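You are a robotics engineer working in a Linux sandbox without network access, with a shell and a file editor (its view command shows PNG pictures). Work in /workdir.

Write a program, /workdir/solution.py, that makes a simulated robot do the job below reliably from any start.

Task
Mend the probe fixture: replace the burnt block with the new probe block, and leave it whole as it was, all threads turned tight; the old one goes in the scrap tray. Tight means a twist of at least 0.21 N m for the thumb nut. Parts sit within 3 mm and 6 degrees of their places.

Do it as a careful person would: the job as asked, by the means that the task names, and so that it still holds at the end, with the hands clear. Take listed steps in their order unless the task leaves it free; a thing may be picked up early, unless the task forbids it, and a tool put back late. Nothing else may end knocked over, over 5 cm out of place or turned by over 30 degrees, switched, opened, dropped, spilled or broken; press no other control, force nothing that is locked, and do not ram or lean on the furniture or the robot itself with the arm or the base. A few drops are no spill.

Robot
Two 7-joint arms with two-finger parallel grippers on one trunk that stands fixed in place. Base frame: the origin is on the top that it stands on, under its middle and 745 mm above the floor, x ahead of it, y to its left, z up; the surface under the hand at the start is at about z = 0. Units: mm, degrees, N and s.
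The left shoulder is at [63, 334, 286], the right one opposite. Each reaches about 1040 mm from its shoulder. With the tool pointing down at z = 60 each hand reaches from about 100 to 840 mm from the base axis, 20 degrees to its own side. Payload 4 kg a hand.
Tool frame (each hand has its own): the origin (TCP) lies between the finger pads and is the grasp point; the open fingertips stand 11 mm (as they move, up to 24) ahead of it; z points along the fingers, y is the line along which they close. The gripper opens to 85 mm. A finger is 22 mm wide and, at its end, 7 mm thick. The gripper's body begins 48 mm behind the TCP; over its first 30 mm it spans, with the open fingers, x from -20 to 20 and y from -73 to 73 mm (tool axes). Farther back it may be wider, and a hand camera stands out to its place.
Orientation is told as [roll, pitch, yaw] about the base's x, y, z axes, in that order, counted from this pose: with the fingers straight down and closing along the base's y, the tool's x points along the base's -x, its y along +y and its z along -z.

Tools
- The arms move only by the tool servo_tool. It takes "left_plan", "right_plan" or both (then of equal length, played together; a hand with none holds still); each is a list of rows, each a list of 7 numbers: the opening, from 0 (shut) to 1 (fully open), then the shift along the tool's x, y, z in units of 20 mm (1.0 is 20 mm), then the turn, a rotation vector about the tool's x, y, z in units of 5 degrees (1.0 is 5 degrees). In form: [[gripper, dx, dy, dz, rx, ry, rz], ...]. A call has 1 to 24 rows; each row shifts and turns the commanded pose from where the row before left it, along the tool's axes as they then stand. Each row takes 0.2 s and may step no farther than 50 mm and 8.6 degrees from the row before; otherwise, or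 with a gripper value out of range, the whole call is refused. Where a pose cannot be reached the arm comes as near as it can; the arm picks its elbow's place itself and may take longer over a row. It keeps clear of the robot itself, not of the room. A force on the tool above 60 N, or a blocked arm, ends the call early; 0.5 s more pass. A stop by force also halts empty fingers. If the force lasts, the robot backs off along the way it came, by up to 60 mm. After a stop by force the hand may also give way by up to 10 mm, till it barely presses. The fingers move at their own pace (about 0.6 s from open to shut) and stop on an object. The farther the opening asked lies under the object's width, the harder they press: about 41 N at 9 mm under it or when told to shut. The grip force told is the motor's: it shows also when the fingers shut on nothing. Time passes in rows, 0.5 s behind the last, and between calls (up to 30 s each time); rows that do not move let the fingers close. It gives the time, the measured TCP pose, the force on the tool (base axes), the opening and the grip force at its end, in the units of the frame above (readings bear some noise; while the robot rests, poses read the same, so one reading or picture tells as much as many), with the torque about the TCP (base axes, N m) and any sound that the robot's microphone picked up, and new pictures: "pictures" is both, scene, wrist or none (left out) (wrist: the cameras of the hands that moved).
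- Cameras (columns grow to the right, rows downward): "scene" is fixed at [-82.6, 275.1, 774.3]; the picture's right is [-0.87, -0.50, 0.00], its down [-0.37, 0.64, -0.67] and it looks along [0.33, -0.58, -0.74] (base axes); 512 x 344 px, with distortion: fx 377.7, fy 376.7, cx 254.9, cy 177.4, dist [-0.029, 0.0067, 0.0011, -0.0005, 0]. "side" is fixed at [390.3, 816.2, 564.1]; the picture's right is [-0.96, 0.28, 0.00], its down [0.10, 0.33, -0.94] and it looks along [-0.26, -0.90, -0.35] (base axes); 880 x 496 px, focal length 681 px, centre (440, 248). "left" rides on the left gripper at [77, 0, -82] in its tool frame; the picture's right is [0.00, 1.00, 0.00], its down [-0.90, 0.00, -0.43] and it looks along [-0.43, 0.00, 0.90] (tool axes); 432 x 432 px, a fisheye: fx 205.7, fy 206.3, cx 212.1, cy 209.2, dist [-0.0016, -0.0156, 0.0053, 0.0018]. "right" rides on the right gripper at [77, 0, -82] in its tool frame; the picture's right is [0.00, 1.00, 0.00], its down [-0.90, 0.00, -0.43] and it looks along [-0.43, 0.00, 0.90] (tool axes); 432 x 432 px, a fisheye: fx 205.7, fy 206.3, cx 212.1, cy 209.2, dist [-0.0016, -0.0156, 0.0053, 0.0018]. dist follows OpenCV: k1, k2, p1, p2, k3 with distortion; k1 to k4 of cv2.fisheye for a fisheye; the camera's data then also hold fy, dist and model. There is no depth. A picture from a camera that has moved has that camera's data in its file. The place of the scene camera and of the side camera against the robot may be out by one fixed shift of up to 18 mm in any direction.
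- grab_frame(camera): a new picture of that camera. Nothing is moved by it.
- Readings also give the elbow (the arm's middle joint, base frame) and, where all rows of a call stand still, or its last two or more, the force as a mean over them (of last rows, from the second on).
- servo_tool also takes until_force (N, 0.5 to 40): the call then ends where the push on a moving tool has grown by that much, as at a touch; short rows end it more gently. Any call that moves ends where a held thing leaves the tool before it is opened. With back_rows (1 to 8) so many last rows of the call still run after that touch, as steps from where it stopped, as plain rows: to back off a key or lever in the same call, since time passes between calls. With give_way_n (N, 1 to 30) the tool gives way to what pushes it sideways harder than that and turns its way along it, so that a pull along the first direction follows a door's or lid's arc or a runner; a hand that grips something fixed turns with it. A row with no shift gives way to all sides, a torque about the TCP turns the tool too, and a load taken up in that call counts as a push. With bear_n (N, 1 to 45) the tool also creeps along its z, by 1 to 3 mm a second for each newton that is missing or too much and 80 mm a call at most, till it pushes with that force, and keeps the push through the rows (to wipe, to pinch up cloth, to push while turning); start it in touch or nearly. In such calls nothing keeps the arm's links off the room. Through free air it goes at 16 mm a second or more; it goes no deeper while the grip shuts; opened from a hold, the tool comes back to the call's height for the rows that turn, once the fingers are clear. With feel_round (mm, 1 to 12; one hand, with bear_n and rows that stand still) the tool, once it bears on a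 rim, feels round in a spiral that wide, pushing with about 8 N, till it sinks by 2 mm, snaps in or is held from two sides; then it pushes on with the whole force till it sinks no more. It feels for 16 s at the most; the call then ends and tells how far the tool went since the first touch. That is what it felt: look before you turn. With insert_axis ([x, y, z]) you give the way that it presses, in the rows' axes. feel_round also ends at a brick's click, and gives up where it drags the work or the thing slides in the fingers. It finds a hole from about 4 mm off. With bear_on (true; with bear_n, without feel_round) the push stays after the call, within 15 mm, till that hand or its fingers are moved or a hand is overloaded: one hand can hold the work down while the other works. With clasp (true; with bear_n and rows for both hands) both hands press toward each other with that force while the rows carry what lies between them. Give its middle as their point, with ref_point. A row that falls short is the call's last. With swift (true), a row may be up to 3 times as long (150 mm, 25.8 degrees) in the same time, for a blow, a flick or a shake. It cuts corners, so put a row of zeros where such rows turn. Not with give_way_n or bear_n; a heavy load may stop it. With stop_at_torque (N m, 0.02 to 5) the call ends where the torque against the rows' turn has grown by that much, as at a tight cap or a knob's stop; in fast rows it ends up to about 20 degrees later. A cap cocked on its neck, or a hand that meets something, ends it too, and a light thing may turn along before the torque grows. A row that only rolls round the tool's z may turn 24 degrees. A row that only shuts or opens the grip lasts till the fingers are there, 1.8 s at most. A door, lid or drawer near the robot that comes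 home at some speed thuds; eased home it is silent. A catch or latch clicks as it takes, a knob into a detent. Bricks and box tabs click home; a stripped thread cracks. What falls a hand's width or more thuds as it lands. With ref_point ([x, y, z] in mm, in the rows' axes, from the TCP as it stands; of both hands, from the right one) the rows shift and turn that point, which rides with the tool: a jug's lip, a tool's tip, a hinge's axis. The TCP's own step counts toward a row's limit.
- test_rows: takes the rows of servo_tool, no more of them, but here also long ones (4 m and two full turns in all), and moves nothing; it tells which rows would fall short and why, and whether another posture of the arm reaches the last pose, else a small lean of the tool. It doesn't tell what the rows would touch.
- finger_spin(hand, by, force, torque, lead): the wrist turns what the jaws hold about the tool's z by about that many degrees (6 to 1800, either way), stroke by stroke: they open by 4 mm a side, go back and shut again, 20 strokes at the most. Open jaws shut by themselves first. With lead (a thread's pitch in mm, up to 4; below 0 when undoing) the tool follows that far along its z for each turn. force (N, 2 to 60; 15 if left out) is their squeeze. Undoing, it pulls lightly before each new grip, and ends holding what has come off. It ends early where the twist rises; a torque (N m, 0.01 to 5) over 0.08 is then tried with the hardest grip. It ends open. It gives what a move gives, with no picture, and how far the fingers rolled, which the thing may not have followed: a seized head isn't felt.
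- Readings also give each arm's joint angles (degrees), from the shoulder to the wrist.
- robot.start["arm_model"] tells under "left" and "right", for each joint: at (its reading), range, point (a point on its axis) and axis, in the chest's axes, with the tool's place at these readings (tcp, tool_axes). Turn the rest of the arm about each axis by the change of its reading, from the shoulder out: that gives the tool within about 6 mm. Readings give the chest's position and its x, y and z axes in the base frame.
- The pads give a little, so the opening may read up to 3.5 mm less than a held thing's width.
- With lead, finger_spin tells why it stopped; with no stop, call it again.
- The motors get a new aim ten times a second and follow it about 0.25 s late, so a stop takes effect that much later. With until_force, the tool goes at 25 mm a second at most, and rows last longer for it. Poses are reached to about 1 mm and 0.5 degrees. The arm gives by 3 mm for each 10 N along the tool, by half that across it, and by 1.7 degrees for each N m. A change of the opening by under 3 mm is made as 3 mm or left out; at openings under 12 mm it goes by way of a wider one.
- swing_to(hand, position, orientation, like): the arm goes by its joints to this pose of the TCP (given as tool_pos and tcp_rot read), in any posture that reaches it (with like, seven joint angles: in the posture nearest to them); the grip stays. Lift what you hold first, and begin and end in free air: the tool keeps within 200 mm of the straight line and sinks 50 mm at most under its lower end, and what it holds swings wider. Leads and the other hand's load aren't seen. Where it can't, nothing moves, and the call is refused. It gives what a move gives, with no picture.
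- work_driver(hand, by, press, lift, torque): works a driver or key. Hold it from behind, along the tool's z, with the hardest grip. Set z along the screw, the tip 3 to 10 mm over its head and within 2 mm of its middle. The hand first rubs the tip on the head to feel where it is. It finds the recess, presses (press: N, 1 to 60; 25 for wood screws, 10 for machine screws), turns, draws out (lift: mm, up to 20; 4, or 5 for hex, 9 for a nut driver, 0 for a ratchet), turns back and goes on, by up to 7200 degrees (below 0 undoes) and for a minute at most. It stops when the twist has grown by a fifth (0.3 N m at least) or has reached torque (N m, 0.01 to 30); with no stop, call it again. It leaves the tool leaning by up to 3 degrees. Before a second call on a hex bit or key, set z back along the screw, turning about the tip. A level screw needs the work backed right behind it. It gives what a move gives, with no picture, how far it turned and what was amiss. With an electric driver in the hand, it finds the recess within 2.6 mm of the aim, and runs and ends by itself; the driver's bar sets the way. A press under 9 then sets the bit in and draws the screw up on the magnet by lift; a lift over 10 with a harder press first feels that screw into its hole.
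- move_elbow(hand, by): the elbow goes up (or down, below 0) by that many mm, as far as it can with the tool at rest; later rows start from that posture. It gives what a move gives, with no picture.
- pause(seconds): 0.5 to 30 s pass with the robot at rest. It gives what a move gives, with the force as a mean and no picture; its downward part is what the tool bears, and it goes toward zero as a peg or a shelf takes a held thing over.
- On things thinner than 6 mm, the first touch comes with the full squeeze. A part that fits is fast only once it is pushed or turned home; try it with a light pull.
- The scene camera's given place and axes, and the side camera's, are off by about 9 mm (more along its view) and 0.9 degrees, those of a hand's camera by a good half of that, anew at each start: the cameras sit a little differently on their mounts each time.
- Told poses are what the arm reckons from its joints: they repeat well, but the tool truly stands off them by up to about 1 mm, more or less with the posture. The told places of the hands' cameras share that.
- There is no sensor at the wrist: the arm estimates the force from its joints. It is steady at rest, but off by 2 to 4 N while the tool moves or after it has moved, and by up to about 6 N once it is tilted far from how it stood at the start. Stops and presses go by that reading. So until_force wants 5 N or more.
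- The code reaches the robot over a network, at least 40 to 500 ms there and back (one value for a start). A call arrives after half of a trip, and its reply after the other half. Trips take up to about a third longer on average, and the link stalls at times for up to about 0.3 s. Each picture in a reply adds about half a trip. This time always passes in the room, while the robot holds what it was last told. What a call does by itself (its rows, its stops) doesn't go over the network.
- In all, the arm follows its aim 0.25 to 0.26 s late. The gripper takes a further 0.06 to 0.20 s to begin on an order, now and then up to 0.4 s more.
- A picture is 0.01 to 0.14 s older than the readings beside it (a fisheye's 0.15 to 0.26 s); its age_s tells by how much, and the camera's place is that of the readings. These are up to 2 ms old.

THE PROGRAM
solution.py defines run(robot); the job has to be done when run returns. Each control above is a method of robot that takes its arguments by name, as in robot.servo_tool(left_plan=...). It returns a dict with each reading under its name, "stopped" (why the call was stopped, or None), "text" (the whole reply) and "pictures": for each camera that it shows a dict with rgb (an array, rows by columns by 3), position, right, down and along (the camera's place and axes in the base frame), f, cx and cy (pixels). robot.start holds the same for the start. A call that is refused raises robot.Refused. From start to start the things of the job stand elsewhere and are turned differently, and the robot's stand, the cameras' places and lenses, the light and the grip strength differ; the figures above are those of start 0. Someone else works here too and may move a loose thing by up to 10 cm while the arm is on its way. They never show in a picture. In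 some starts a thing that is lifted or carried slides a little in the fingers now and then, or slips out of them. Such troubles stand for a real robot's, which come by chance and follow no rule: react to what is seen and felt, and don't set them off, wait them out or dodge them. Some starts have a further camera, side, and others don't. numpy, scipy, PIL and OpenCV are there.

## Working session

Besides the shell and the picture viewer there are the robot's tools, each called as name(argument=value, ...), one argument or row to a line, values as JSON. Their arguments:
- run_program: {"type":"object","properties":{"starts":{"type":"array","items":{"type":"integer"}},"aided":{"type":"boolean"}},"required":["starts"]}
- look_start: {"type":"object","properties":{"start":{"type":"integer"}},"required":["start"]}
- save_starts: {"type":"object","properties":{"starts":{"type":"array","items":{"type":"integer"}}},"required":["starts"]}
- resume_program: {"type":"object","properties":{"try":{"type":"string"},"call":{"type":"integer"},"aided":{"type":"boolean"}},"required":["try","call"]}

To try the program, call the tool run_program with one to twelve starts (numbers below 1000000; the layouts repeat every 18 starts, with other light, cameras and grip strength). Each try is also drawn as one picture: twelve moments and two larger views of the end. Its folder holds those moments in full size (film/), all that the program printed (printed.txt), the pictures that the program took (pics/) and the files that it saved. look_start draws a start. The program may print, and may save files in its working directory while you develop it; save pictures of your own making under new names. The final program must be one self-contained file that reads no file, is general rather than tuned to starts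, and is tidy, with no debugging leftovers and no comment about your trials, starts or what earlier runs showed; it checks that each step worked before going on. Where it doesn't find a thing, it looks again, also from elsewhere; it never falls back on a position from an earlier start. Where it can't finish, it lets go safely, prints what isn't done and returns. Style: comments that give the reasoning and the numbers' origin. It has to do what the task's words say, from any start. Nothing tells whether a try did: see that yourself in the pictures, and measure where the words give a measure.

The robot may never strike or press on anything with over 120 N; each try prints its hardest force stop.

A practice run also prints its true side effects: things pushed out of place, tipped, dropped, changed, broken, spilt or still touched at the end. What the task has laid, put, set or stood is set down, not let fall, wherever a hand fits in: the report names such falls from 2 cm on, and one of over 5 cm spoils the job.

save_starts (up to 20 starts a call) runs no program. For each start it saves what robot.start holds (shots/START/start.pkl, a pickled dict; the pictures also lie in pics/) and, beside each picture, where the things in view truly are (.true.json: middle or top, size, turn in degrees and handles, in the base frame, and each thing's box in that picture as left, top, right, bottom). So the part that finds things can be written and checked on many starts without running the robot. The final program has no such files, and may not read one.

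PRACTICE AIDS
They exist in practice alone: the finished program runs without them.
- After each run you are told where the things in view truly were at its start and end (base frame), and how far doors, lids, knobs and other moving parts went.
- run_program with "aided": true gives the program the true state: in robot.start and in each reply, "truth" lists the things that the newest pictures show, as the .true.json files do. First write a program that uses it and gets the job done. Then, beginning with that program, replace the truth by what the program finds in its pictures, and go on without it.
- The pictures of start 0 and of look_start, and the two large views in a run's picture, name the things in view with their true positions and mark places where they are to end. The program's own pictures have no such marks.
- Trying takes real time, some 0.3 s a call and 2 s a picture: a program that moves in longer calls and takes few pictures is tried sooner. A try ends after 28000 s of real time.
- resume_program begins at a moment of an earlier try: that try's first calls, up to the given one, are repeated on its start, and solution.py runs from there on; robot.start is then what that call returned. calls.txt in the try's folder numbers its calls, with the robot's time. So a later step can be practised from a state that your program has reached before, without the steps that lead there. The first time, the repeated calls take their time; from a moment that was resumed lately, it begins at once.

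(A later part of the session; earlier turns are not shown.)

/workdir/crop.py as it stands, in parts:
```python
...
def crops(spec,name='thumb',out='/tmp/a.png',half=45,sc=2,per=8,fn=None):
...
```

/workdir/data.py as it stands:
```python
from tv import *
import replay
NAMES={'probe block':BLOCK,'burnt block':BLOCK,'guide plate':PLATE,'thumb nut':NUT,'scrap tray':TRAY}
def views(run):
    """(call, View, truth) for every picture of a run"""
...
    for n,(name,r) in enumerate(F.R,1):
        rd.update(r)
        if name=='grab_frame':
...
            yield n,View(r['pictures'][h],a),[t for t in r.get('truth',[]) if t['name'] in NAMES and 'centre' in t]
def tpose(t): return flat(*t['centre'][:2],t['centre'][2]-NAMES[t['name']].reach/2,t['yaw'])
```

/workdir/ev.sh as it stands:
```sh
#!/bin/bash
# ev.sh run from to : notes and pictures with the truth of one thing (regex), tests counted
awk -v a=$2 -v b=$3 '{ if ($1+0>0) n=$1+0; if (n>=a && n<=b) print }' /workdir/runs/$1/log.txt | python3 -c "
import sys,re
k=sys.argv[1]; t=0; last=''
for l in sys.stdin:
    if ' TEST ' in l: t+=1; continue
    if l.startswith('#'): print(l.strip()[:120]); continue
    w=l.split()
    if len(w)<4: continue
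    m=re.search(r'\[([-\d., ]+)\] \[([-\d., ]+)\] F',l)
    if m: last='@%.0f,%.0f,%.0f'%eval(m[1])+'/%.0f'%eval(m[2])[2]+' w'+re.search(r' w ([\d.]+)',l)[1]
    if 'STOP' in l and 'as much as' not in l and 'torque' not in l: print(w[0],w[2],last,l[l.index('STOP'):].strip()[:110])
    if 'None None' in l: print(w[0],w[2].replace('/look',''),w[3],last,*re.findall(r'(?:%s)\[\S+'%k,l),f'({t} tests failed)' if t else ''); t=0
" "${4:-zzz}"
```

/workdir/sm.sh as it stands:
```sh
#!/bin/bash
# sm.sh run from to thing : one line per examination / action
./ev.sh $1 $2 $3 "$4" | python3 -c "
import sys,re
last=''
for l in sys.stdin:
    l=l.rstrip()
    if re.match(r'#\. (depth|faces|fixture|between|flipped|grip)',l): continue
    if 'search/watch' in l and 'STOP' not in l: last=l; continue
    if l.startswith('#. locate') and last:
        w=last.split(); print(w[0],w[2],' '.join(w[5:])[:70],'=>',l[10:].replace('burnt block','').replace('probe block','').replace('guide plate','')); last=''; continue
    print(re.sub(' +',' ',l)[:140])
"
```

```bash
cd /workdir && cat src/p2_shapes.py; sed -n 150,277p src/p3_vision.py; cat spy.py
```

```text
# ---------------------------------------------------------------------------------------------
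# The parts and the hand. Sizes and heights are those of the fixture's parts as measured.

STUD_X = 62.0      # the two studs stand this far from the fixture's middle
STUD_TOP = 63.0    # their tips, which are narrower than the thread below
NUT_PITCH = 1.25
NUT_TRAVEL = 2200  # degrees from tight to free
TRAY_FLOOR = 4.0
TRAY_WALL = 6.0


class Shape:
    """An upright box or disc with its origin in the middle of its underside.

    colour names its pixel class. Each of its contrasts weighs red, green and blue so that the shape is
    brighter than something it may be seen against. reach is its height with what sticks out of its top.
    """

    def __init__(self, size, colour=None, contrasts=(), reach=None, disc=False, holes=()):
        self.size, self.colour, self.contrasts, self.disc = np.array(size, float), colour, contrasts, disc
        self.height, self.reach = size[2], reach or size[2]
        self.half = self.size[:2] / 2
        self.hull = box_points([*-self.half, 0], [*self.half, self.reach], 12)
        self.symmetry = range(0, 360, 30 if disc else 180)  # turns that leave it as it was
        self.halo = 1.0 if disc else 0.1  # pixels by which its edges may be off; a nut's chamfer is bright or dark
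        # Points on the edges of the top, and the normals that point off it. The sides are too
        # dark to be told from the mat.
        rim = self.circle(0, self.half[0], 28) if disc else self.rectangle(*self.half)
        edges = rim + [(point, -out) for x in holes for point, out in self.circle(x, 4.3, 14)]
        self.points = np.array([point for point, _ in edges]) + self.height * UP
        self.points[len(rim):, 2] = self.reach if disc else self.height
        self.normals = np.array([out for _, out in edges])
        # A box's long sides fit also when it is shifted along them, and a nut's rim also when it
        # is upside down. So the ends and the hole are judged apart.
        self.telling = np.arange(len(edges)) >= len(rim) if disc else np.abs(self.normals[:, 0]) > 0.5
        self.inner = (self.points - 2.5 * self.normals)[:len(rim):2]  # just inside the rim
        self.skin, self.facing = self.faces(self.size)

    @staticmethod
    def faces(size):
        """Points all over a box, and their normals, as long as the share of its top that each stands for."""
        counts, points, normals = np.ceil(size / [15, 5, 4]).astype(int), [], []
        for axis, way in itertools.product(range(3), (-1, 1)):
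            spans = [(np.arange(count) + 0.5) / count - 0.5 for count in counts]
            spans[axis] = [way / 2]
            face = np.array(list(itertools.product(*spans)))
            points += list((face + UP / 2) * size)
            normals += [np.eye(3)[axis] * way * size[2] / size[axis] / len(face)] * len(face)
        return np.array(points), np.array(normals)

    @staticmethod
    def circle(x, radius, count):
        outs = [np.array([np.cos(a), np.sin(a), 0]) for a in np.arange(count) * 2 * np.pi / count]
        return [(radius * out + [x, 0, 0], out) for out in outs]

    @staticmethod
    def rectangle(a, b):
        along = [np.linspace(3 - h, h - 3, int(h / 2.5)) for h in (a, b)]
        return ([(np.array([x, s * b, 0]), np.array([0.0, s, 0])) for s in (-1, 1) for x in along[0]]
                + [(np.array([s * a, y, 0]), np.array([s, 0.0, 0])) for s in (-1, 1) for y in along[1]])

    def outside(self, points):
        """How far points of its own frame lie outside its footprint; below zero they are inside."""
        if self.disc:
            return norm(points[..., :2]) - self.half[0]
        d = np.abs(points[..., :2]) - self.half
        return norm(np.maximum(d, 0)) + np.minimum(d.max(-1), 0)


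BASE = Shape((200, 100, 12), "blue", [(-0.4, -0.4, 1.2)])
BLOCK = Shape((150, 40, 16), "cream", [(1, -0.2, -0.2)], reach=30, holes=(-STUD_X, STUD_X))
PLATE = Shape((150, 48, 10), "white", [(1, -0.2, -0.2)], holes=(-STUD_X, STUD_X))
BLOCK_SIDE = Shape((150, 16, 40), BLOCK.colour)  # lying on its side, with the pins toward y
BLOCK_OVER = Shape((150, 40, 30), BLOCK.colour)  # standing on its pins
PLATE_SIDE = Shape((150, 10, 48), PLATE.colour)
NUT = Shape((30, 30, 16), "yellow", [(1, 0, -1.05), (1.2, -0.5, -0.3)], disc=True, holes=(0,))  # dull, or in glare
# A nut has a collar under its head. Upside down the head lies lower, and the collar lifts the hole.
NUT_OVER = Shape((30, 30, 10.5), NUT.colour, NUT.contrasts, reach=16, disc=True, holes=(0,))
NUT_RIM = Shape((10.5, 29, 29), NUT.colour)  # its head as it stands on a flat, with the collar toward x
# Its skin has a point for each 30 mm2, or 1/23 of its top. They lie on rings of (radius, z, count, way up):
# around the head and the collar, and on their faces.
NUT_RINGS = ((15, 2.6, 16, 0), (15, 7.9, 16, 0), (8, 13.2, 8, 0),
             (12.5, 0, 14, -1), (7, 0, 8, -1), (12, 10.5, 16, 1), (6.3, 16, 6, 1))
NUT_OVER.skin, NUT_OVER.facing = np.swapaxes([(point + z * UP, (up * UP if up else out) / 23)
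                                              for radius, z, count, up in NUT_RINGS
                                              for point, out in Shape.circle(0, radius, count)], 0, 1)
TRAY = Shape((200, 120, 40), "yellow", [(1.2, -0.5, -0.5)])
PEDESTAL = Shape((144, 27, 24))  # it stands on the base and bears the block
STUD = Shape((9, 9, STUD_TOP), disc=True)
NUTS = (NUT, NUT_OVER, NUT_RIM)
ON_SIDE = {BLOCK: BLOCK_SIDE, PLATE: PLATE_SIDE}
ON_EDGE = (BLOCK_SIDE, BLOCK_OVER, PLATE_SIDE, NUT_RIM)
SEAT = {BLOCK: 24.0, PLATE: 40.0, **dict.fromkeys(NUTS, 50.0)}  # the height of each part's underside on the fixture


def headroom(points, bodies, margin=1.5):
    """How high the points are over those (shape, pose) bodies that they are above or next to."""
    least = np.inf
    for shape, pose in bodies:
        local = pose.inverse()(points)
        d = shape.outside(local)
        over = (d < margin) & (d > (-TRAY_WALL - margin if shape is TRAY else -np.inf))
        least = min(least, local[over, 2].min(initial=np.inf) - shape.reach)
    return least


def fingertip(width):
    """How far the fingertips stand ahead of the TCP: they swing on 57 mm links as they close."""
    return 24.3 - 57 + np.sqrt(57 ** 2 - ((width - 13) / 2) ** 2)


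def hand_boxes(width):
    """The hand in tool axes as boxes (low corner, high corner), with the fingers this far apart."""
    y, tip = width / 2, fingertip(width)
    boxes = [([-20, -25, -78], [20, 25, -54]),       # palm
             ([-42, -55, -160], [42, 55, -72]),      # gripper body
             ([-75, -20, -115], [-42, 20, -70]),     # box on the far side
             ([42, -22, -140], [95, 22, -66]),       # hand camera
             ([42, -48, -185], [88, 48, -135]),      # the arm's own camera
             ([-50, -50, -260], [50, 50, -160]),     # wrist tube
             ([-70, -70, -370], [70, 70, -260])]     # wrist joint
    for low, high in (([-11, y, tip - 38], [11, y + 8, tip]),               # pad
                      ([-9, y + 8, tip - 38], [9, y + 14, tip - 4]),        # its holder
                      ([-16, y, -48], [16, y + 26, tip - 38]),              # links
                      ([-20, 25, -78], [20, 62 + y / 4, -48])):             # knuckle
        boxes += [(low, high), ([low[0], -high[1], low[2]], [high[0], -low[1], high[2]])]
    return boxes


@functools.cache
def hand_points(width):
    """Points on the hand; on the fingers they are so close that no stud passes between them."""
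    return np.vstack([box_points(low, high, 8 if high[2] > 0 else 12 if high[2] > -100 else 30)
                      for low, high in hand_boxes(width)])


def load_of(shape, grip):
    """Points on the hand and on what it holds, in tool axes."""
    return [hand_points(shape.size[1]), grip.inverse()(shape.hull)]


class Thing:
    """A part or the tray, with its pose and its place.

    The place is "fixture", "tray" or "mat" for a thing that lies there as it should, "stud" for a
    nut that is on its thread but not tight, "astray" for a part that has fallen onto something or
    stands on edge, "hand" while it is held and None while it is lost.
    """

    def __init__(self, name, shape, home=None):
        self.name, self.home = name, home
        self.shape = self.upright = shape  # after a fall it may lie as another shape
        self.pose = self.place = None
        self.stud = 0.0       # a nut's place along the fixture
        self.grip = None      # while it is held: the tool's pose in the thing's frame
        self.direct = False   # whether that grip serves to take it home
        self.stops = []       # where it was picked up without getting home from there
        self.tried = []       # the tool's poses in the tries to grip it since it was last lifted
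        self.decoys = []      # where it seemed to be, but no hand could get at it
        self.unfit = set()    # arms that turned out to have no room to work on it
    """
    cell = 1.5 if shape.disc else 3.0
    gap = 10 if shape is TRAY else 2  # the tray's tall side may show beyond its rim
    extent = int((radius + norm(shape.half) + gap + 10) / cell)
    span = np.arange(-extent, extent + 1) * cell
    plane = level_grid(span + centre[0], span + centre[1], z + shape.height)
    pixels = view.project(plane)
    seen = view.sample(view.clear if ignore is None else view.clear & ~ignore, pixels)
    own, green = view.classes[shape.colour], view.classes["green"]
    if shape is not BASE and shape is not TRAY:
        own = np.maximum(own, 0.6 * view.bleached)
    own, green = view.sample(own, pixels), view.sample(green, pixels)
    inside = np.float32(seen * (own - green - 0.5 * np.clip(1 - own - green, 0, 1)))
    around = np.float32(seen * (2 * green - 1 - own))
    size = int((norm(shape.half) + gap + 10) / cell)
    local = level_grid(*[np.arange(-size, size + 1) * cell] * 2, 0)
    yaws = [0] if shape.disc else np.arange(0, 180, 5)
    scores = []
    for yaw in yaws:
        d = shape.outside(local @ turn([0, 0, yaw]))
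        # Only a band along the rim counts: the middle holds pins, a window or another part.
        body = np.float32((d < -1) & (d > (-16 if shape is BASE else -10)))
        ring = np.float32((d > gap) & (d < gap + 10))
        scores.append(cv2.matchTemplate(inside, body / body.sum(), cv2.TM_CCORR) * 0.6
                      + cv2.matchTemplate(around, ring / ring.sum(), cv2.TM_CCORR) * 0.4)
    scores, middles = np.array(scores), plane[size:-size, size:-size]
    best, found = scores.max(0), []
    for _ in range(count):
        at = np.unravel_index(np.argmax(best), best.shape)
        found.append((float(best[at]), flat(*middles[at][:2], z, yaws[np.argmax(scores[:, at[0], at[1]])])))
        best[norm(middles - middles[at]) < shape.size[1]] = -9
    return found


def filling(view, image, shape, poses):
    """The sum of an image over a shape's outline in each of these poses; 1 for its top seen square on."""
    sight = np.einsum("nij,ni->nj", poses.R, view.camera.p - poses.p)
    shown = np.maximum(sight / norm(sight)[:, None] @ shape.facing.T, 0)
    return (shown * view.sample(image, view.project(poses(shape.skin)))).sum(1)


def locate(views, evidence, shape, centre):
    """The pose, at any height and lean, in which a shape best fills its colour in pictures from several sides.

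    evidence holds an image for each: 1 for the colour, -1 for any other and 0 where that tells
    nothing. Random poses near the centre are scored, and the best are varied less and less. Also
    gives the share of that outline which has the colour, and the same for a ring around it.
    """
    random, angles = np.random.default_rng(0), [180, 180, 90] if shape.disc else [90, 30, 90]
    tries = [*centre[:2], 38, 0, 0, 0] + random.uniform(-1, 1, (6000, 6)) * [45, 45, 34, *angles]
    for jitter in (8, 8, 6, 5, 4, 3, 2, 1.5, 1, 0.7, 0.5):
        R = Rotation.from_euler("xyz", tries[:, 3:], degrees=True).as_matrix()
        poses = Pose(tries[:, :3] - R[..., 2] * shape.height / 2, R)
        score = np.mean([filling(view, cv2.GaussianBlur(image, (0, 0), 1 + jitter / 2), shape, poses)
                         for view, image in zip(views, evidence)], 0)
        sunk = np.maximum(-poses(shape.skin)[..., 2].min(1), 0)
        order = np.argsort(sunk / 30 - score)[:40]
        steps = jitter * np.array([0.5, 0.5, 0.5, 6, 6, 6] if shape.disc else [0.7, 0.7, 0.7, 4, 0.8, 0.8])
        tries = np.vstack([tries[order], np.repeat(tries[order], 25, 0) + steps * random.normal(size=(1000, 6))])
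    pose = Pose(poses.p[order[0]], R[order[0]])
    covers = [[view.cover(pose(shape.skin), grow) for grow in (0, 4, 8)] for view in views]
    shares = [[(image[part] > 0.8).sum() / max((image[part] != 0).sum(), 50) for part in (body, far & ~near)]
              for image, (body, near, far) in zip(evidence, covers)]
    return pose, float(score[order[0]]), *np.mean(shares, 0)


def roughness(views, pose):
    """How much blue changes from place to place over the middle of a block's top.

    That is under 0.02 on its plain underside and over 0.05 among its pins. A face that is hardly
    seen counts as between the two.
    """
    grid = np.array([[[x, y, BLOCK.height + 3] for x in range(-39, 40, 3)] for y in range(-9, 10, 3)])
    weights, values = [0.3], [0.035]
    for view in views:
        sight, pixels = pose.inverse()(view.camera.p) - BLOCK.height * UP, view.project(pose(grid))
        blue = np.log(view.sample(cv2.GaussianBlur(view.rgb[..., 2], (0, 0), 0.7), pixels) + 0.05)
        weights.append(max(sight[2] / norm(sight), 0) ** 2 * view.sample(view.clear, pixels).min())
        values.append(np.mean([np.abs(np.diff(blue, axis=axis)).mean() for axis in (0, 1)]))
    return np.average(values, weights=weights)


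def is_burnt(view, pose):
    """The scorch leaves a block's middle a third as bright as its ends, and grey; a shadow leaves it cream."""
    def green_and_blue(xs, ys):
        pixels = view.project(pose([[x, y, BLOCK.height] for x in xs for y in ys]))
        return 0.01 + np.median([view.sample(view.rgb[..., i], pixels) for i in (1, 2)], 1)

    middle, ends = green_and_blue((-20, -10, 0, 10, 20), (-11, 11)), green_and_blue((-52, -45, 45, 52), (-15, 15))
    return middle[0] / ends[0] - 1.5 * np.log(middle[1] / middle[0] / 0.78) < 0.5


def measure(view, shape, pose, searches=(6, 3, 2)):
    """The pose of a level shape whose height is known, and the share of its edges that agree.

    Its size in the picture is left free, so that an error in the camera's place doesn't pull at its
    ends. From close by that size tells the error along the view, and the arm's camera is corrected.
    """
    fitted, agree = fit_pose([view], shape, pose, [8, 8, 3, 0, 0, 8], searches)
    ray = fitted(shape.height * UP) - view.camera.p
    slide = ray * (pose.p[2] - fitted.p[2]) / ray[2]
    if agree > 0.7 and shape in (BASE, BLOCK, PLATE) and norm(ray) < 190 and norm(slide) < 8:
        view.arm.mount[:3] += 0.6 * slide @ view.camera.R
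        debug("depth", np.round(slide[2], 1))
    return fitted.moved(slide), agree


def calibrate(views, fixture, doubt):
    """The fixture's pose, from the outline of its base in one camera's pictures from several sides.

    The camera's mounting error turns with the hand while the base stays, so the same fit finds that
    error too; it is kept in the arm. doubt is how far the pose given may be out. Also gives the share
    of the edges that agree.
    """
    poses = [fit_pose([view], BASE, match(view, BASE, 0, fixture.p, 25)[0][1], [8, 8, 8, 1, 1, 3])[0] for view in views]
    poses = [pose.spun(180) if abs(wrap(pose.yaw - fixture.yaw)) > 90 else pose for pose in poses]
    x = 0.0
    for scale in (3.0, 1.0, 0.5, 0.4):
        edges = [find_edges(view, BASE, pose, 2.5, BASE.contrasts[0]) for view, pose in zip(views, poses)]

        def errors(x):
            return np.concatenate([edge_errors(view, e, fixture.nudged(x[:6]), view.told.nudged(x[7:])) + x[6]
                                   for view, e in zip(views, edges)])

        x = robust_fit(errors, [doubt, doubt, 0, 0, 0, doubt / 4, 0.3, *MOUNT_SPREAD], scale, x)
        poses = [fixture.nudged(x[:6])] * len(views)
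        views[0].arm.mount = x[7:]
    return poses[0], agreement(edges, errors(x))
import sys, os, time, pickle, builtins, traceback, random, numpy as np
class Spy:
    def __init__(s,robot):
        s.r=robot; s.start=robot.start; s.Refused=robot.Refused; s.f=open('log.txt','w'); s.n=0; s.t=0; s.truth={}; s.rp=open('replies.pkl','wb'); pickle.dump(dict(robot.start),s.rp)
        s.limit=1300; s.t0=time.time(); s.drop=0; s.job=None; s.dropped={}; s.rng=random.Random(os.getcwd()); s.only=''; s.most=2
    def log(s,*a): s.f.write(' '.join(map(str,a))+'\n'); s.f.flush()
    def inject(s,name,kw,fr):
        """dev only: opens the fingers in mid-carry, to collect falls for testing the recovery"""
        th=s.job and s.job.held
        if not(s.drop and th and name=='servo_tool' and fr[-1]=='follow' and len(fr)==2 and fr[0] in('put_home','set_aside')) or s.only not in th.name: return None
        k=next(k for k in kw if k.endswith('plan')); rows=kw[k]; key=(id(th),fr[0])
        if len(rows)<4 or s.dropped.get(key,0)>=s.most or s.rng.random()>s.drop: return None
        s.dropped[key]=s.dropped.get(key,0)+1
        # a row near the fixture is the more telling
        a=s.job.active; p=a.aim; w=[]
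        for r in rows:
            p=p.nudged(np.multiply(r[1:],[20,20,20,5,5,5])); w.append(1+4*(np.linalg.norm((p.p-s.job.fixture.p)[:2])<130))
        i=s.rng.choices(range(len(rows)),w)[0]; i=max(i-1,0); o=(th.shape.size[1]+6)/85
        new=rows[:i]+[[o]+r[1:] for r in rows[i:i+2]]
        s.r.servo_tool(**{k:new}); r=dict(s.r.servo_tool(**{k:[[o,0,0,0,0,0,0]]}))
        r[k[:-5]+'_grip_width']=th.shape.size[1]-12; r['stopped']='INJECTED drop %d'%sum(s.dropped.values()); return r
    def __getattr__(s,name):
        def call(**kw):
            if s.n>s.limit or time.time()-s.t0>s.limit*1.3: raise RuntimeError('dev limit')
            s.n+=1; fr=[f.name for f in traceback.extract_stack()[:-1] if f.filename.endswith('sol.py') and not f.name.startswith('<') and f.name not in('__call__','run','mend','bring','play')]
            try: r=s.inject(name,kw,fr) or getattr(s.r,name)(**kw)
            except s.Refused as e: s.log(s.n,name,'REFUSED',e); raise
            pickle.dump((name,r),s.rp); s.rp.flush()
            h='left' if 'left_plan' in kw or 'left' in (kw.get('camera'),kw.get('hand')) else 'right'
            o={k:v for k,v in kw.items() if not k.endswith('plan') and k not in('camera','hand','position','orientation','like')}
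            if name=='test_rows':
                if 'every row' not in r['text']: s.log(s.n,'/'.join(fr),'TEST',r['text'][:260].replace('\n',' '))
            else:
                s.t=r.get('time',s.t)
                tr=''
                if 'truth' in r:
                    for t in r['truth']:
                        if 'centre' in t and name=='grab_frame' and t['name'][:5] in('thumb','guide','probe','burnt','scrap'):
                            tr+=f" {t['name'].split()[0]}{t['centre']}{t['yaw']:.0f}/{t['tilt']}".replace(', ',',').replace('.0,',',').replace('.0]',']')
                snd=[f'{k}={v}' for k,v in r.items() if 'sound' in k or 'heard' in k]
                s.log(s.n,s.t,'/'.join(fr),h[0],len(kw.get(h+'_plan',[])),o or '',r.get(h+'_tool_pos'),r.get(h+'_tcp_rot'),'F',r.get(h+'_wrist_force'),'Tz',r.get(h+'_ft_torque',[0,0,0])[2],'w',r.get(h+'_grip_width'),'STOP '+r['stopped'] if r['stopped'] else '',*snd,tr)
            return r
        return call
def dev(robot,quiet=True,body=None,drop=0,only='',most=2):
    sys.path.insert(0,'/workdir'); import shutil; shutil.copy('/workdir/sol.py','sol_used.py'); import sol
    spy=Spy(robot); spy.drop,spy.only,spy.most=drop,only,most; t0=time.time(); notes=[]
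    def pr(*a):
        m=' '.join(map(str,a)); spy.log('##',m)
        if (not quiet or m.startswith(('Trouble','Not','The fixture','Giving')) or 'last seen' in m) and 'INJECTED' not in m: notes.append(f'[{spy.n}] '+m.replace('Trouble with the ','')[:110])
    sol.print=pr; sol.debug=lambda *a: spy.log('#.',*a)
    init=sol.Job.__init__
    def i2(self,r): init(self,r); spy.job=self
    sol.Job.__init__=i2
    try: (body or sol.run)(spy)
    except Exception: spy.log(traceback.format_exc()); notes.append(traceback.format_exc()[-160:])
    j=spy.job; pickle.dump({a.name:a.mount for a in j.arms},open('mount.pkl','wb'))
    builtins.print('\n'.join(notes[:3]+notes[3:][-3:] if quiet else notes)); builtins.print('sim',spy.t,'real',round(time.time()-t0),'injected',sum(spy.dropped.values()))
```

```bash
cd /workdir && for r in 035_start81 035_start98 035_start117; do echo == $r; n=$(grep -B3 DROP runs/$r/log.txt | awk '$1+0>0{n=$1+0} END{print n}'); ./sm.sh $r $n $((n+330)) "thumb nut" | head -60; done; cat mont.py; cat crop.py
```

```text
== 035_start81
#. DROP 0 [170. -28. 92.]
88 l  => [174.9 -12.6  34.7] 101 0.44 0.82 0.0
#. fitted [(0.07, 17, 25), (0.14, 32, 94), (0.07, 21, 29), (0.33, 30, 86)]
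92 pick l @170,-12,71/-4 w51.6
#. remeasure thumb nut 0.0 [0. 0.]
## The thumb nut is not where it was last seen.
105 l  => [175.7 -11.7  33.1] 101 0.44 0.78 0.0
#. fitted [(0.02, 17, 30), (0.14, 32, 92), (0.05, 23, 20), (0.38, 30, 88)]
124 l  => [154.6  -9.   22.4] 71 0.19 0.55 0.0
#. fitted [(0.48, 3, 28), (0.55, 22, 66), (0.48, 20, 43), (0.46, 28, 73)]
133 l  => [ 57.4 135.4  56.2] 116 -0.36 0.01 0.0
#. fitted [(0.27, 40, 19), (0.14, 53, 60), (0.29, 52, 31), (0.18, 52, 42)]
#. review scrap tray [ 210. -305. 0.] [ 214. -310. 0.]
152 l  => [282.2  37.5  77.1] 94 0.27 0.09 0.0
#. fitted [(0.18, 65, 15), (0.25, 75, 89), (0.04, 74, 6), (0.29, 75, 85)]
174 l  => [257.3 -27.1  57.1] 60 0.16 0.13 0.0
#. fitted [(0.29, 50, 21), (0.39, 53, 67), (0.29, 49, 19), (0.29, 51, 61)]
208 l  => [449.2 421.4   2. ] 4 1.09 0.99 0.6
#. fitted [(0.05, -11, 5), (0.02, -12, 4), (0.13, -2, 17), (0.14, -5, 23)]
218 l  => [445.3 457.6  10.9] 57 0.92 0.96 0.54
#. fitted [(0.0, -3, 5), (0.0, 9, 64), (0.0, 2, 6), (0.0, 12, 64)]
232 l  => [130.6 -72.7  57.8] 90 0.0 0.0 0.0
#. fitted [(0.73, 46, 1), (0.1, 56, 91), (0.76, 49, 10), (0.27, 60, 88)]
241 l  => [102.  153.2  13.4] 71 -0.44 0.08 0.02
#. fitted [(0.05, 6, 8), (0.49, 9, 69), (0.04, 9, 22), (0.45, 2, 71)]
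247 l  => [ 434.6 -455.2   20.7] 86 0.29 0.62 0.24
#. fitted [(0.07, 0, 10), (0.26, 19, 91), (0.06, 9, 14), (0.29, 14, 99)]
253 l  => [ 436.2 -457.9   17.6] 82 0.28 0.64 0.27
#. fitted [(0.05, 3, 14), (0.19, 20, 91), (0.06, 8, 15), (0.31, 15, 95)]
263 search/calibrate/watch r @126,-15,144/-90 w85.2
266 search/calibrate/watch r @126,-14,144/-180 w85.2
270 search/calibrate/watch r @127,-15,145/-0 w85.2
#. calibrated right 3 0.68 [ 5.4 -3. 1.6 0.4 0.2 0.2] [127.3 -13.9 0. ]
294 r  => [ 438.9 -463.4   21.9] 63 -0.09 0.33 0.22
#. fitted [(0.1, 20, 18), (0.02, 22, 71), (0.0, 19, 4), (0.1, 20, 64)]
326 r  => [ 446.  -591.4   38.8] 34 0.35 0.33 0.16
#. fitted [(0.0, 32, 0), (0.0, 34, 34), (0.0, 38, 0), (0.0, 39, 34)]
335 r  => [ 410.5 -572.5   62.8] 135 0.74 0.66 0.45
#. fitted [(0.0, 47, 9), (0.03, 52, 46), (0.0, 53, 10), (0.04, 54, 49)]
355 r  => [ 426.8 -460.1   26.9] 125 0.49 0.67 0.35
#. fitted [(0.05, 14, 20), (0.0, 14, 52), (0.07, 16, 12), (0.1, 23, 68)]
370 r  => [ 437.  -520.6   20.2] 64 1.1 1.0 0.79
#. fitted [(0.05, 17, 11), (0.0, 14, 71), (0.04, 15, 10), (0.0, 16, 71)]
## Trouble with the thumb nut: the thumb nut is nowhere to be seen.
402 r  => [153.6  -9.6  23. ] 80 0.54 0.86 0.0
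#. fitted [(0.26, 14, 41), (0.71, 21, 60), (0.26, 19, 41), (0.43, 25, 61)]
## Trouble with the thumb nut: no hand can get at the thumb nut.
== 035_start98
#. DROP 2 [ 185. -162. 94.]
299 l  => [ 181.5 -142.5   30.1] 83 0.2 0.64 0.0
#. fitted [(0.5, 22, 14), (0.21, 28, 89), (0.48, 26, 10), (0.36, 35, 84)]
## Trouble with the thumb nut: no hand can get at the thumb nut.
314 l  => [ 182.  -142.7   29.3] 84 0.22 0.66 0.0
#. fitted [(0.5, 22, 21), (0.26, 27, 93), (0.43, 23, 17), (0.17, 28, 91)]
## Trouble with the thumb nut: no hand can get at the thumb nut.
329 l  => [ 181.9 -142.8   29.1] 85 0.23 0.66 0.0
#. fitted [(0.39, 23, 16), (0.24, 26, 94), (0.46, 25, 5), (0.43, 33, 81)]
## Trouble with the thumb nut: no hand can get at the thumb nut.
344 l  => [ 182.1 -142.4   30.4] 85 0.22 0.65 0.0
#. fitted [(0.48, 23, 13), (0.24, 26, 94), (0.49, 26, 8), (0.43, 33, 82)]
## Trouble with the thumb nut: no hand can get at the thumb nut.
359 l  => [ 182.2 -143.    28.3] 85 0.22 0.66 0.0
#. fitted [(0.48, 22, 13), (0.21, 26, 94), (0.5, 25, 12), (0.31, 33, 85)]
## Trouble with the thumb nut: no hand can get at the thumb nut.
== 035_start117
#. DROP 3 [114. -45. 107.]
401 l  => [57.2 -9.  12.7] 68 0.74 0.92 0.0
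#. fitted [(0.87, 3, 36), (0.92, 4, 43), (0.71, 3, 26), (0.38, 10, 40)]
429 pick l @77,-14,64/178 w36.4 (15 tests failed)
#. remeasure thumb nut 1.0 [2.8 0.7]
## Trouble with the thumb nut: a finger met something on the way down to the thumb nut.
454 l (8 tests failed) => [57.9 -9.   5.4] 26 0.86 0.91 0.0
#. fitted [(1.0, 2, 38), (1.0, 2, 39), (0.64, 5, 32), (0.45, 6, 33)]
## Trouble with the thumb nut: the arm fell short.
## Trouble with the thumb nut: the arm fell short.
## Trouble with the thumb nut: no hand can get at the thumb nut.
591 l  => [440.9 457.9  34.8] 169 1.07 0.98 0.68
#. fitted [(0.15, 18, 28), (0.12, 18, 13), (0.17, 25, 27), (0.17, 21, 31)]
604 l  => [57.1 -9.3 12.5] 67 0.74 0.92 0.0
#. fitted [(0.92, 3, 39), (0.89, 5, 43), (0.79, 3, 26), (0.38, 9, 39)]
## Trouble with the thumb nut: no hand can get at the thumb nut.
680 l  => [56.9 -8.9 13. ] 70 0.74 0.93 0.0
#. fitted [(0.87, 2, 31), (0.92, 4, 43), (0.76, 3, 24), (0.38, 10, 40)]
import sys
from PIL import Image, ImageDraw
out=sys.argv[1]; cols=int(sys.argv[2]); sc=float(sys.argv[3]); fs=sys.argv[4:]
ims=[Image.open(f).convert('RGB') for f in fs]
ims=[i.resize((int(i.width*sc),int(i.height*sc)),Image.LANCZOS) for i in ims]
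w=max(i.width for i in ims); h=max(i.height for i in ims)
W=Image.new('RGB',(w*cols,h*((len(ims)+cols-1)//cols)))
for k,i in enumerate(ims):
    W.paste(i,(w*(k%cols),h*(k//cols))); ImageDraw.Draw(W).text((w*(k%cols)+2,h*(k//cols)+2),'/'.join(fs[k].split('/')[-3:]).replace('/pics',''),fill=(255,0,255))
W.save(out)
from data import *
def crops(spec,name='thumb',out='/tmp/a.png',half=45,sc=2,per=8,fn=None):
    ims=[]
    for run,ns,near in spec:
        for k,v,T in views(run):
            if k in ns:
                c=min([t['centre'] for t in T if t['name'].startswith(name)] or [near],key=lambda c:norm(np.array(c)-near)); u=v.project(np.array(c,float)).astype(int)
                im=np.clip((v.rgb/2.2)**.8*255,0,255).astype(np.uint8)
                if fn: im=np.vstack([cv2.getRectSubPix(i,(2*half,2*half),(float(u[0]),float(u[1]))) for i in (im,fn(v))])
                else: im=cv2.getRectSubPix(im,(2*half,2*half),(float(u[0]),float(u[1])))
                im=cv2.resize(im,None,fx=sc,fy=sc,interpolation=cv2.INTER_CUBIC); cv2.putText(im,f'{run[-2:]} {k}',(3,12),0,.4,(255,255,0)); ims.append(im)
    while len(ims)%per: ims.append(ims[0]*0)
    Image.fromarray(np.vstack([np.hstack(ims[i:i+per]) for i in range(0,len(ims),per)])).save(out)
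```

```bash
cd /workdir && cat data.py; cat nutdata.py | head -60; cat tnut.py | head -60; python - <<'EOF'
from crop import *
crops([('035_start116',range(80,89),[183,-152,29]),('035_start98',range(290,300),[182,-148,29]),('035_start99',range(78,88),[112,-99,29]),('035_start81',list(range(80,93))+list(range(115,125)),[159,-12,28]),('035_start117',list(range(393,402))+[429],[60,-8,11])],half=40,sc=3,per=6)
EOF
```

```text
from tv import *
import replay
NAMES={'probe block':BLOCK,'burnt block':BLOCK,'guide plate':PLATE,'thumb nut':NUT,'scrap tray':TRAY}
def views(run):
    """(call, View, truth) for every picture of a run"""
    F=replay.Fake(run,0); rd=dict(F.start); M=pickle.load(open(f'runs/{run}/mount.pkl','rb')); C={'left':[],'right':[]}
    for n,(name,r) in enumerate(F.R,1):
        rd.update(r)
        if name=='grab_frame':
            h=next(iter(r['pictures'])); a=FA(h); a.pose=Pose(rd[h+'_tool_pos'],rpy2R(rd[h+'_tcp_rot'])); a.width=rd[h+'_grip_width']; a.mount=M[h]; a.casts=C[h]
            yield n,View(r['pictures'][h],a),[t for t in r.get('truth',[]) if t['name'] in NAMES and 'centre' in t]
def tpose(t): return flat(*t['centre'][:2],t['centre'][2]-NAMES[t['name']].reach/2,t['yaw'])
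from data import *
import re
def states(run):
    """(tag, views, truth centre, tilt, axis) of each state that exp1 photographed"""
    V={n:v for n,v,T in views(run)}; axis=None
    for l in open(f'runs/{run}/log.txt'):
        if l.startswith('#. RIM'):
            m=re.findall(r'\[.*?\]',l); axis=np.array(eval(m[1]))*(-1 if 'True' in l else 1)
        if l.startswith('#. STATE') and 'None' not in l:
            w=l.split(None,5); c,t=eval(w[5]); yield run,[V[n] for n in V if int(w[3])<n<=int(w[4])],np.array(c),t,axis
def others():
    for run,ns,c,t in [('021_start4',[58,61,64,68],(110,110,8),180),('021_start4',[96,99,102,106],(110,70,8),180),('021_start8',[63,92,95,98,102],(65,-170,8),0),('021_start1',[76,86,89,93],(165,-255,61),24),('020_start9',[59,62,70,73],(120,-205,8),180),('021_start9',[58,61,64,67],(35,-170,8),0)]:
        vs=[(v,T) for n,v,T in views(run) if n in ns]; cs=[x['centre'] for v,T in vs for x in T if x['name']=='thumb nut' and norm(np.array(x['centre'])-c)<10]
        yield run,[v for v,T in vs],np.array(cs[0]),t,None
def allstates():
    return [s for r in (4,8,9,10) for s in states(f'022_start{r}')]+list(others())
if __name__=='__main__':
    ims=[]
    for run,vs,c,t,ax in allstates():
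        if t==90:
            for v in vs:
                u=v.project(c.astype(float)); im=np.clip((v.rgb/2.2)**.8*255,0,255).astype(np.uint8)
                s=cv2.GaussianBlur(v.rgb,(0,0),.8); b=np.log(s[...,2]/s[...,1]); r=np.log(s[...,0]/s[...,1])
                m=np.dstack([(b<-.7)*255,v.classes['yellow']*255,(r>-.3)*255]).astype(np.uint8)
                im=np.vstack([cv2.getRectSubPix(i,(44,44),(float(u[0]),float(u[1]))) for i in (im,m)]); ims.append(cv2.resize(im,None,fx=2,fy=2,interpolation=cv2.INTER_CUBIC))
    while len(ims)%16: ims.append(ims[0]*0)
    Image.fromarray(np.vstack([np.hstack(ims[i:i+16]) for i in range(0,len(ims),16)])).save('/tmp/a.png')
from nutdata import *
import sol,types
S=allstates(); rng=np.random.default_rng(1)
sol.debug=lambda *a: notes.append(a)
class B(Bench):
    def __init__(s): pass
    def bodies(s,but=None): return s.bs
for run,vs,c,t,ax in S:
    notes=[]; vs=vs[-3:]; b=B(); T={x['name']:x for n,v,TT in views(run) for x in TT if x['name']!='thumb nut'} if run!=globals().get('lr') else T; lr=run
    b.bs=[(NAMES[k],flat(*x['centre'][:2],0,x['yaw']) if k=='scrap tray' else tpose(x)) for k,x in T.items()]
    nut=Thing('n',NUT); P=b.examine_nut(nut,vs,c+rng.normal(size=3)*8)
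    print(run[-7:],f'tilt{t:4.0f} ->',P and (f'{P.tilt:3.0f}','over' if nut.shape is NUT_OVER else 'up  ',np.round(P([0,0,8])-c,1).tolist()),*notes[0][2:],notes[1][1] if len(notes)>1 else '')
```

View /tmp/a.png

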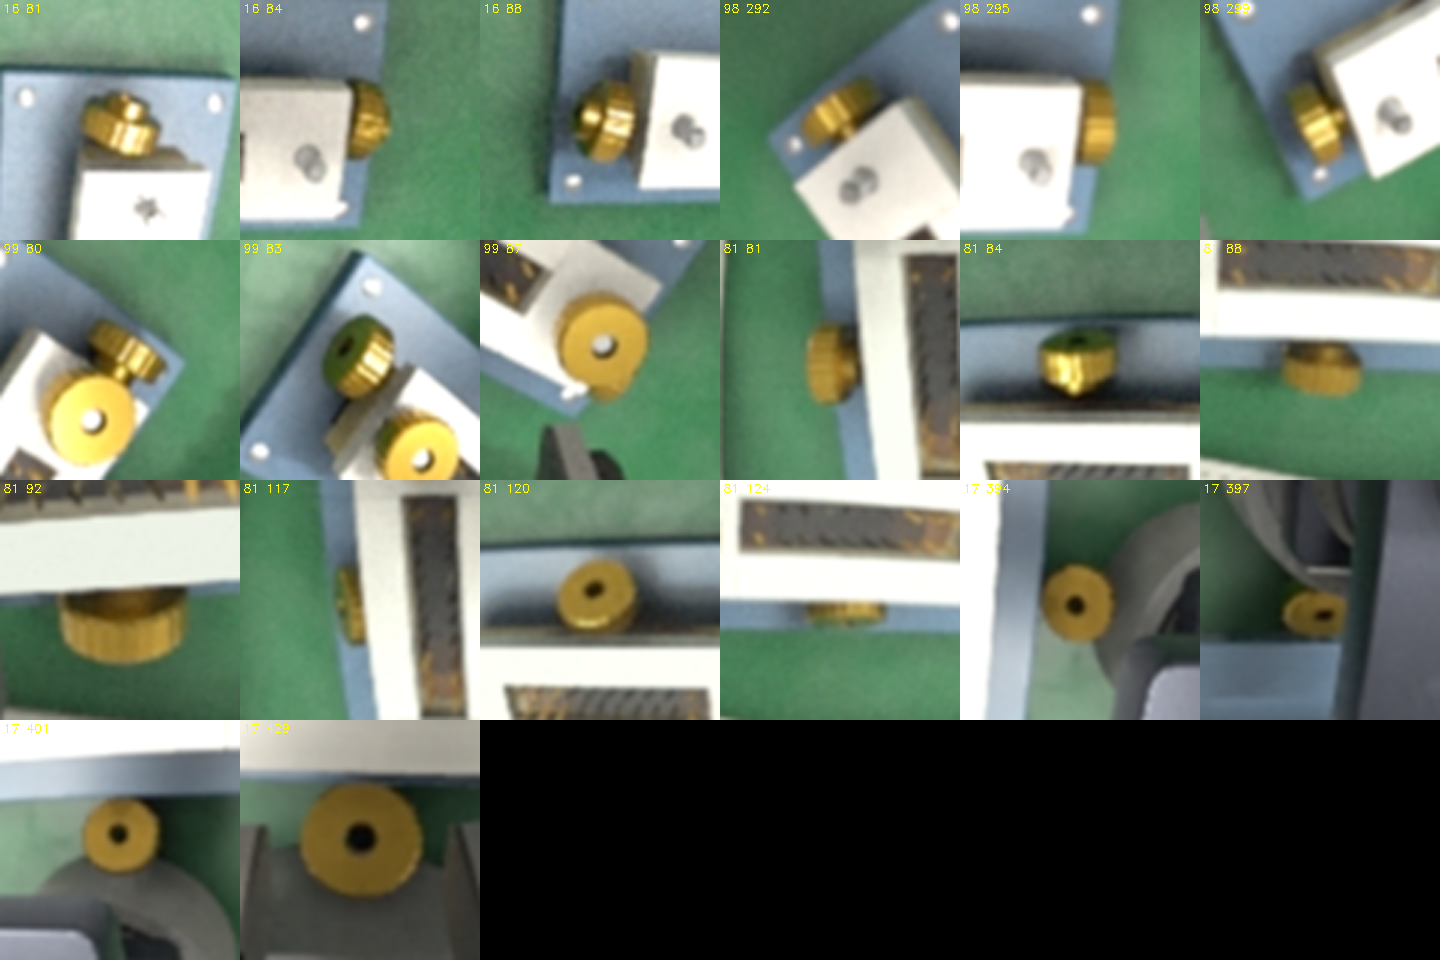

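```bash
cd /workdir && cat locstat.py; cat replay.py; cat states.py; cat tv.py | head -30; sed -n 1,110p src/p3_vision.py
```

```text
import glob,re,sys,numpy as np
N=[];B=[]
for f in sorted(glob.glob(sys.argv[1]+'/log.txt')):
    if '028' in f: continue
    last=''
    for l in open(f):
        if 'look/look' in l: last=l
        m=re.match(r'#\. locate (\D*?) ?\[(.*)\] (.*)',l)
        if m:
            p=np.array(m[2].split(),float); v=list(map(float,m[3].split()))
            key={'':'thumb','guide plate':'guide','burnt block':'burnt','probe block':'probe'}[m[1]]
            T=[np.array(t.split(','),float) for t in re.findall(key+r'\[([^\]]*)\]',last)]
            d=min([np.linalg.norm((t-p)[:2]) for t in T],default=999)
            (B if m[1] else N).append((round(d),v[-3:],round(p[2]),f.split('/')[1],key))
for nm,S,lim in(('nut',N,14),('box',B,32)):
    print(nm,len(S),'true',sum(s[0]<lim for s in S))
    print(' true low:',sorted([(s[1],s[0],s[3]) for s in S if s[0]<lim])[:12])
    print(' true hi around:',sorted([(s[1][::-1],s[0],s[3]) for s in S if s[0]<lim])[-4:])
    print(' false:',sorted([(s[1],s[0],s[2]) for s in S if s[0]>=lim and s[1][0]>0.12 and s[1][2]<0.35],reverse=True)[:30])
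import pickle,importlib.util,sys
class Stop(BaseException): pass
class Fake:
    class Refused(Exception): pass
    def __init__(s,run,upto):
        f=open(f'/workdir/runs/{run}/replies.pkl','rb'); s.start=pickle.load(f); s.R=[]; s.n=0; s.upto=upto; s.free=False
        try:
            while True: s.R.append(pickle.load(f))
        except EOFError: pass
    def __getattr__(s,name):
        def call(**kw):
            if s.free and name=='test_rows': return dict(text='every row is in reach',stopped=None)
            if s.n>=s.upto or s.n>=len(s.R) or s.R[s.n][0]!=name: raise Stop(s.n,name)
            s.n+=1; return s.R[s.n-1][1]
        return call
def replay(run,upto,used=True,quiet=True):
    """runs the program on the logged replies; gives (module, job) as they stood before call upto+1"""
    sp=importlib.util.spec_from_file_location('m',f'/workdir/runs/{run}/sol_used.py' if used else '/workdir/sol.py'); m=importlib.util.module_from_spec(sp); sp.loader.exec_module(m)
    if quiet: m.print=lambda *a:None
    r=Fake(run,upto); j=m.Job(r)
    try: j.mend()
    except Stop as e:
        if e.args[0]<upto: print('diverged',e.args)
    except m.Trouble as t: print('trouble',t)
    r.free=True; m.print=print
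    return m,j
# caches room map and things of each layout, after the survey and before the first nut goes back on
import sys,pickle,glob,os,numpy as np
from replay import replay
def dump(m,j):
    return dict(room={k:v for k,v in vars(j.room).items()},fixture=(j.fixture.p,j.fixture.R),
      things=[(t.place,None if t.pose is None else (t.pose.p,t.pose.R)) for t in j.things],walls=[a.wall for a in j.arms],readings={k:v for k,v in j.link.readings.items() if k!='pictures'})
def load(name,m):
    d=pickle.load(open(f'/tmp/states/{name}.pkl','rb'))
    class R: start=d['readings']
    j=m.Job(R); vars(j.room).update(d['room']); j.fixture=m.Pose(*d['fixture'])
    for t,(pl,po) in zip(j.things,d['things']): t.place,t.pose=pl,po and m.Pose(*po)
    for a,w in zip(j.arms,d['walls']): a.wall=w; a.calibrated=True
    return j
if __name__=='__main__':
    run=sys.argv[1]; os.makedirs('/tmp/states',exist_ok=True)
    L=open(f'runs/{run}/log.txt').read().split('\n'); lay=int(run.split('start')[1])%18
    for tag,key in (('a','unscrew'),('b','screw_on')):
        n=next(int(l.split()[0]) for l in L if key in l)
        m,j=replay(run,n-3); pickle.dump(dump(m,j),open(f'/tmp/states/{lay:02d}{tag}.pkl','wb'))
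import sys,glob,pickle,time; sys.path.insert(0,'/workdir')
from sol import *
from devlib import rpy2R
from PIL import Image
class FA:
    def __init__(s,n): s.name=n; s.mount=np.zeros(6); s.casts=[]
def load12(s):
    arms={h:FA(h) for h in('left','right')}; V=[]; T={}
    st=pickle.load(open(f'shots/{s}/start.pkl','rb'))
    for i in range(9):
        c,last=pickle.load(open(f'runs/012_start{s}/p{i:03d}.pkl','rb'))
        for t in last['truth']:
            if 'centre' in t: T[t['name']]=t
        h=min(arms,key=lambda h:norm(np.array(last[h+'_tool_pos'])-c['position'])); a=arms[h]
        a.pose=Pose(last[h+'_tool_pos'],rpy2R(last[h+'_tcp_rot'])); a.width=last[h+'_grip_width']
        V.append(View(c,a))
    return V,T,arms
def tp(t,z=0): return flat(*t['centre'][:2],z,t['yaw'])
def err(p,t): return np.round([*(p.p-t.p)[:2],wrap(p.yaw-t.yaw,180)],2).tolist()
def draw(v,items,sc=2,edges=True):
    im=np.clip(v.rgb*100,0,255).astype(np.uint8); im[~v.clear]//=2; im=cv2.resize(im,None,fx=sc,fy=sc,interpolation=cv2.INTER_CUBIC)
    for sh,p in items:
        for u in v.project(p(sh.points)): cv2.circle(im,tuple(((u+.5)*sc-.5).round().astype(int).tolist()),0,(255,0,255),-1)
        if edges:
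            e=find_edges(v,sh,p,2,sh.contrasts[0])
            for u in e.pixels[e.found]: cv2.circle(im,tuple(((u+.5)*sc-.5).round().astype(int).tolist()),1,(255,0,0),-1)
    return im


# ---------------------------------------------------------------------------------------------
# Seeing. Only the hand cameras are used: they come close, and their errors can be measured.

MAT = np.array([0.58, 1.0, 0.67])  # the mat's red, green and blue; pictures are balanced to it
MOUNT_SPREAD = [4, 4, 4, 0.5, 0.5, 0.5]  # the task gives 5 mm and half a degree for a hand camera
Edges = collections.namedtuple("Edges", "shape pixels normals found visible")


class View:
    """A fisheye picture from an arm's camera, balanced and sorted into colour classes."""

    def __init__(self, picture, arm):
        self.arm, self.lens, self.tool, self.width = arm, picture, arm.pose, arm.width
        axes = np.column_stack([picture[key] for key in ("right", "down", "along")])
        self.told = Pose(picture["position"], Rotation.from_matrix(axes).as_matrix())
        rgb = picture["rgb"].astype(np.float32) + 2
        smooth = cv2.GaussianBlur(rgb, (0, 0), 0.8)
        greenish = (smooth[..., 1] > 1.2 * smooth[..., ::2].max(-1)) & (smooth[..., 1] > 30)
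        mat = np.median(smooth[greenish], 0) if greenish.sum() > 500 else 100 * MAT
        arm.casts.append(mat / mat[1])  # glare pales the mat in one picture, but the camera's cast stays
        gain = MAT / (mat[1] * np.median(arm.casts, 0))
        self.rgb = (rgb * gain).astype(np.float32)
        r, g, b = np.moveaxis(np.log(smooth * gain), -1, 0)
        red, blue = r - g, b - g
        # Log ratios to green: mat -0.54 and -0.40, base -0.18 and 0.11, block 0.07 and -0.30,
        # plate 0.01 and -0.07, tray and nuts 0.21 and -1.2. The limits lie between them. Brass
        # that mirrors the mat is no longer red, but still lacks blue.
        self.classes = {"green": (red < -0.2) & (blue < -0.13) & (g > -1.3),
                        "blue": (red < -0.03) & (blue > -0.03) & (g > -0.7),
                        "cream": (red > -0.15) & (red - blue > 0.22) & (blue > -0.65) & (g > -1),
                        "white": (np.abs(red) < 0.12) & (blue > -0.2) & (g > 0.25),
                        "yellow": (red > -0.03) & (blue < -0.5) & (g > -0.8) | (blue < -0.7),
                        "pale": (np.abs(red) < 0.18) & (np.abs(blue + 0.1) < 0.18) & (g > -0.2)}
        self.bleached = (np.abs(red) < 0.15) & (blue > -0.65) & (g > 0.1)  # as glare leaves any part's top
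        rows, columns = np.indices(g.shape)
        self.clear = np.hypot(rows - g.shape[0] / 2, columns - g.shape[1] / 2) < 0.485 * g.shape[0]
        boxes = hand_boxes(self.width)
        for low, high in boxes[:2] + boxes[-8:]:
            self.clear &= ~self.cover(self.tool(box_points(low, high, 20)), 2)

    @property
    def camera(self):
        return self.told.nudged(self.arm.mount)

    def project(self, points, camera=None):
        x, y, z = np.moveaxis((camera or self.camera).inverse()(points), -1, 0)
        radius = np.hypot(x, y) + 1e-9
        angle = np.arctan2(radius, z)
        bent = angle * np.polyval([*self.lens["dist"][::-1], 1], np.minimum(angle, 1.3) ** 2) / radius
        return np.stack([self.lens["cx"] + self.lens["f"] * x * bent, self.lens["cy"] + self.lens["fy"] * y * bent], -1)

    def ground(self):
        """For each pixel, where its ray meets the bench."""
        rows, columns = np.indices(self.clear.shape)
        x, y = (columns - self.lens["cx"]) / self.lens["f"], (rows - self.lens["cy"]) / self.lens["fy"]
        angle = np.hypot(x, y) + 1e-9  # the lens bends that by under 1 %
        rays = np.dstack([x, y, angle / np.tan(angle)]) @ self.camera.R.T
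        return self.camera.p + rays * (self.camera.p[2] / np.maximum(-rays[..., 2:], 0.01))

    def cover(self, points, grow):
        """The pixels that a convex body hides, and so many more around them."""
        mask = np.zeros(self.rgb.shape[:2], np.uint8)
        cv2.fillConvexPoly(mask, cv2.convexHull(np.round(self.project(points)).astype(np.int32)), 1)
        return cv2.dilate(mask, cv2.getStructuringElement(cv2.MORPH_ELLIPSE, (2 * grow + 1,) * 2)) > 0

    @staticmethod
    def sample(image, pixels):
        columns, rows = np.moveaxis(pixels, -1, 0)
        return ndimage.map_coordinates(image.astype(np.float32), [rows, columns], order=1)

    def covers(self, bodies, grow=2):
        """The pixels that the hand or these (shape, pose) bodies take up."""
        return np.any([~self.clear] + [self.cover(pose(shape.hull), grow) for shape, pose in bodies], 0)


def find_edges(view, shape, pose, search, contrast):
    """The shape's edges in a picture, within so many pixels of where the pose puts them.

    Gives for each of the shape's edge points the pixel found, the edge's normal there, whether it
    was found and whether it is in view.
    """
    points = shape.points
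    pixels = view.project(pose(points))
    tangent = view.project(pose(points + 0.5 * np.cross(UP, shape.normals))) - pixels
    normal = tangent[:, ::-1] * [1, -1] / norm(tangent)[:, None]
    normal *= np.sign((normal * (view.project(pose(points + 0.5 * shape.normals)) - pixels)).sum(1))[:, None]
    steps = np.arange(-search - 1.5, search + 1.6, 0.5)
    line = pixels[:, None] + steps[:, None] * normal[:, None]
    profile = view.sample(view.rgb @ np.float32(contrast), line)
    drop = profile[:, :-4] - profile[:, 4:]  # over 2 pixels, about the blur of an edge
    steps = steps[2:-2]
    best = np.argmax((drop * np.exp(-(steps / search) ** 2))[:, 1:-1], 1) + 1
    before, peak, after = (drop[np.arange(len(best)), best + i] for i in (-1, 0, 1))
    offset = steps[best] + 0.25 * np.clip((after - before) / np.maximum(2 * peak - before - after, 1e-6), -2, 2)
    visible = view.sample(view.clear, pixels) > 0.9
    found = visible & (peak > 0.1) & (np.abs(offset) < search)  # the mat's grain makes drops under 0.05
    return Edges(shape, pixels + offset[:, None] * normal, normal, found, visible)


def edge_errors(view, edges, pose, camera):
    """How many pixels the pose puts each edge that was found outside of where it was found."""
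    return ((view.project(pose(edges.shape.points), camera) - edges.pixels) * edges.normals).sum(1)[edges.found]


def agreement(edges, errors):
    """The share of the edges in view that a fit explains: of the telling ones or the others, whichever is less."""
    telling = edges[0].shape.telling
    visible, good = np.array([e.visible for e in edges]), np.array([e.found for e in edges])
```

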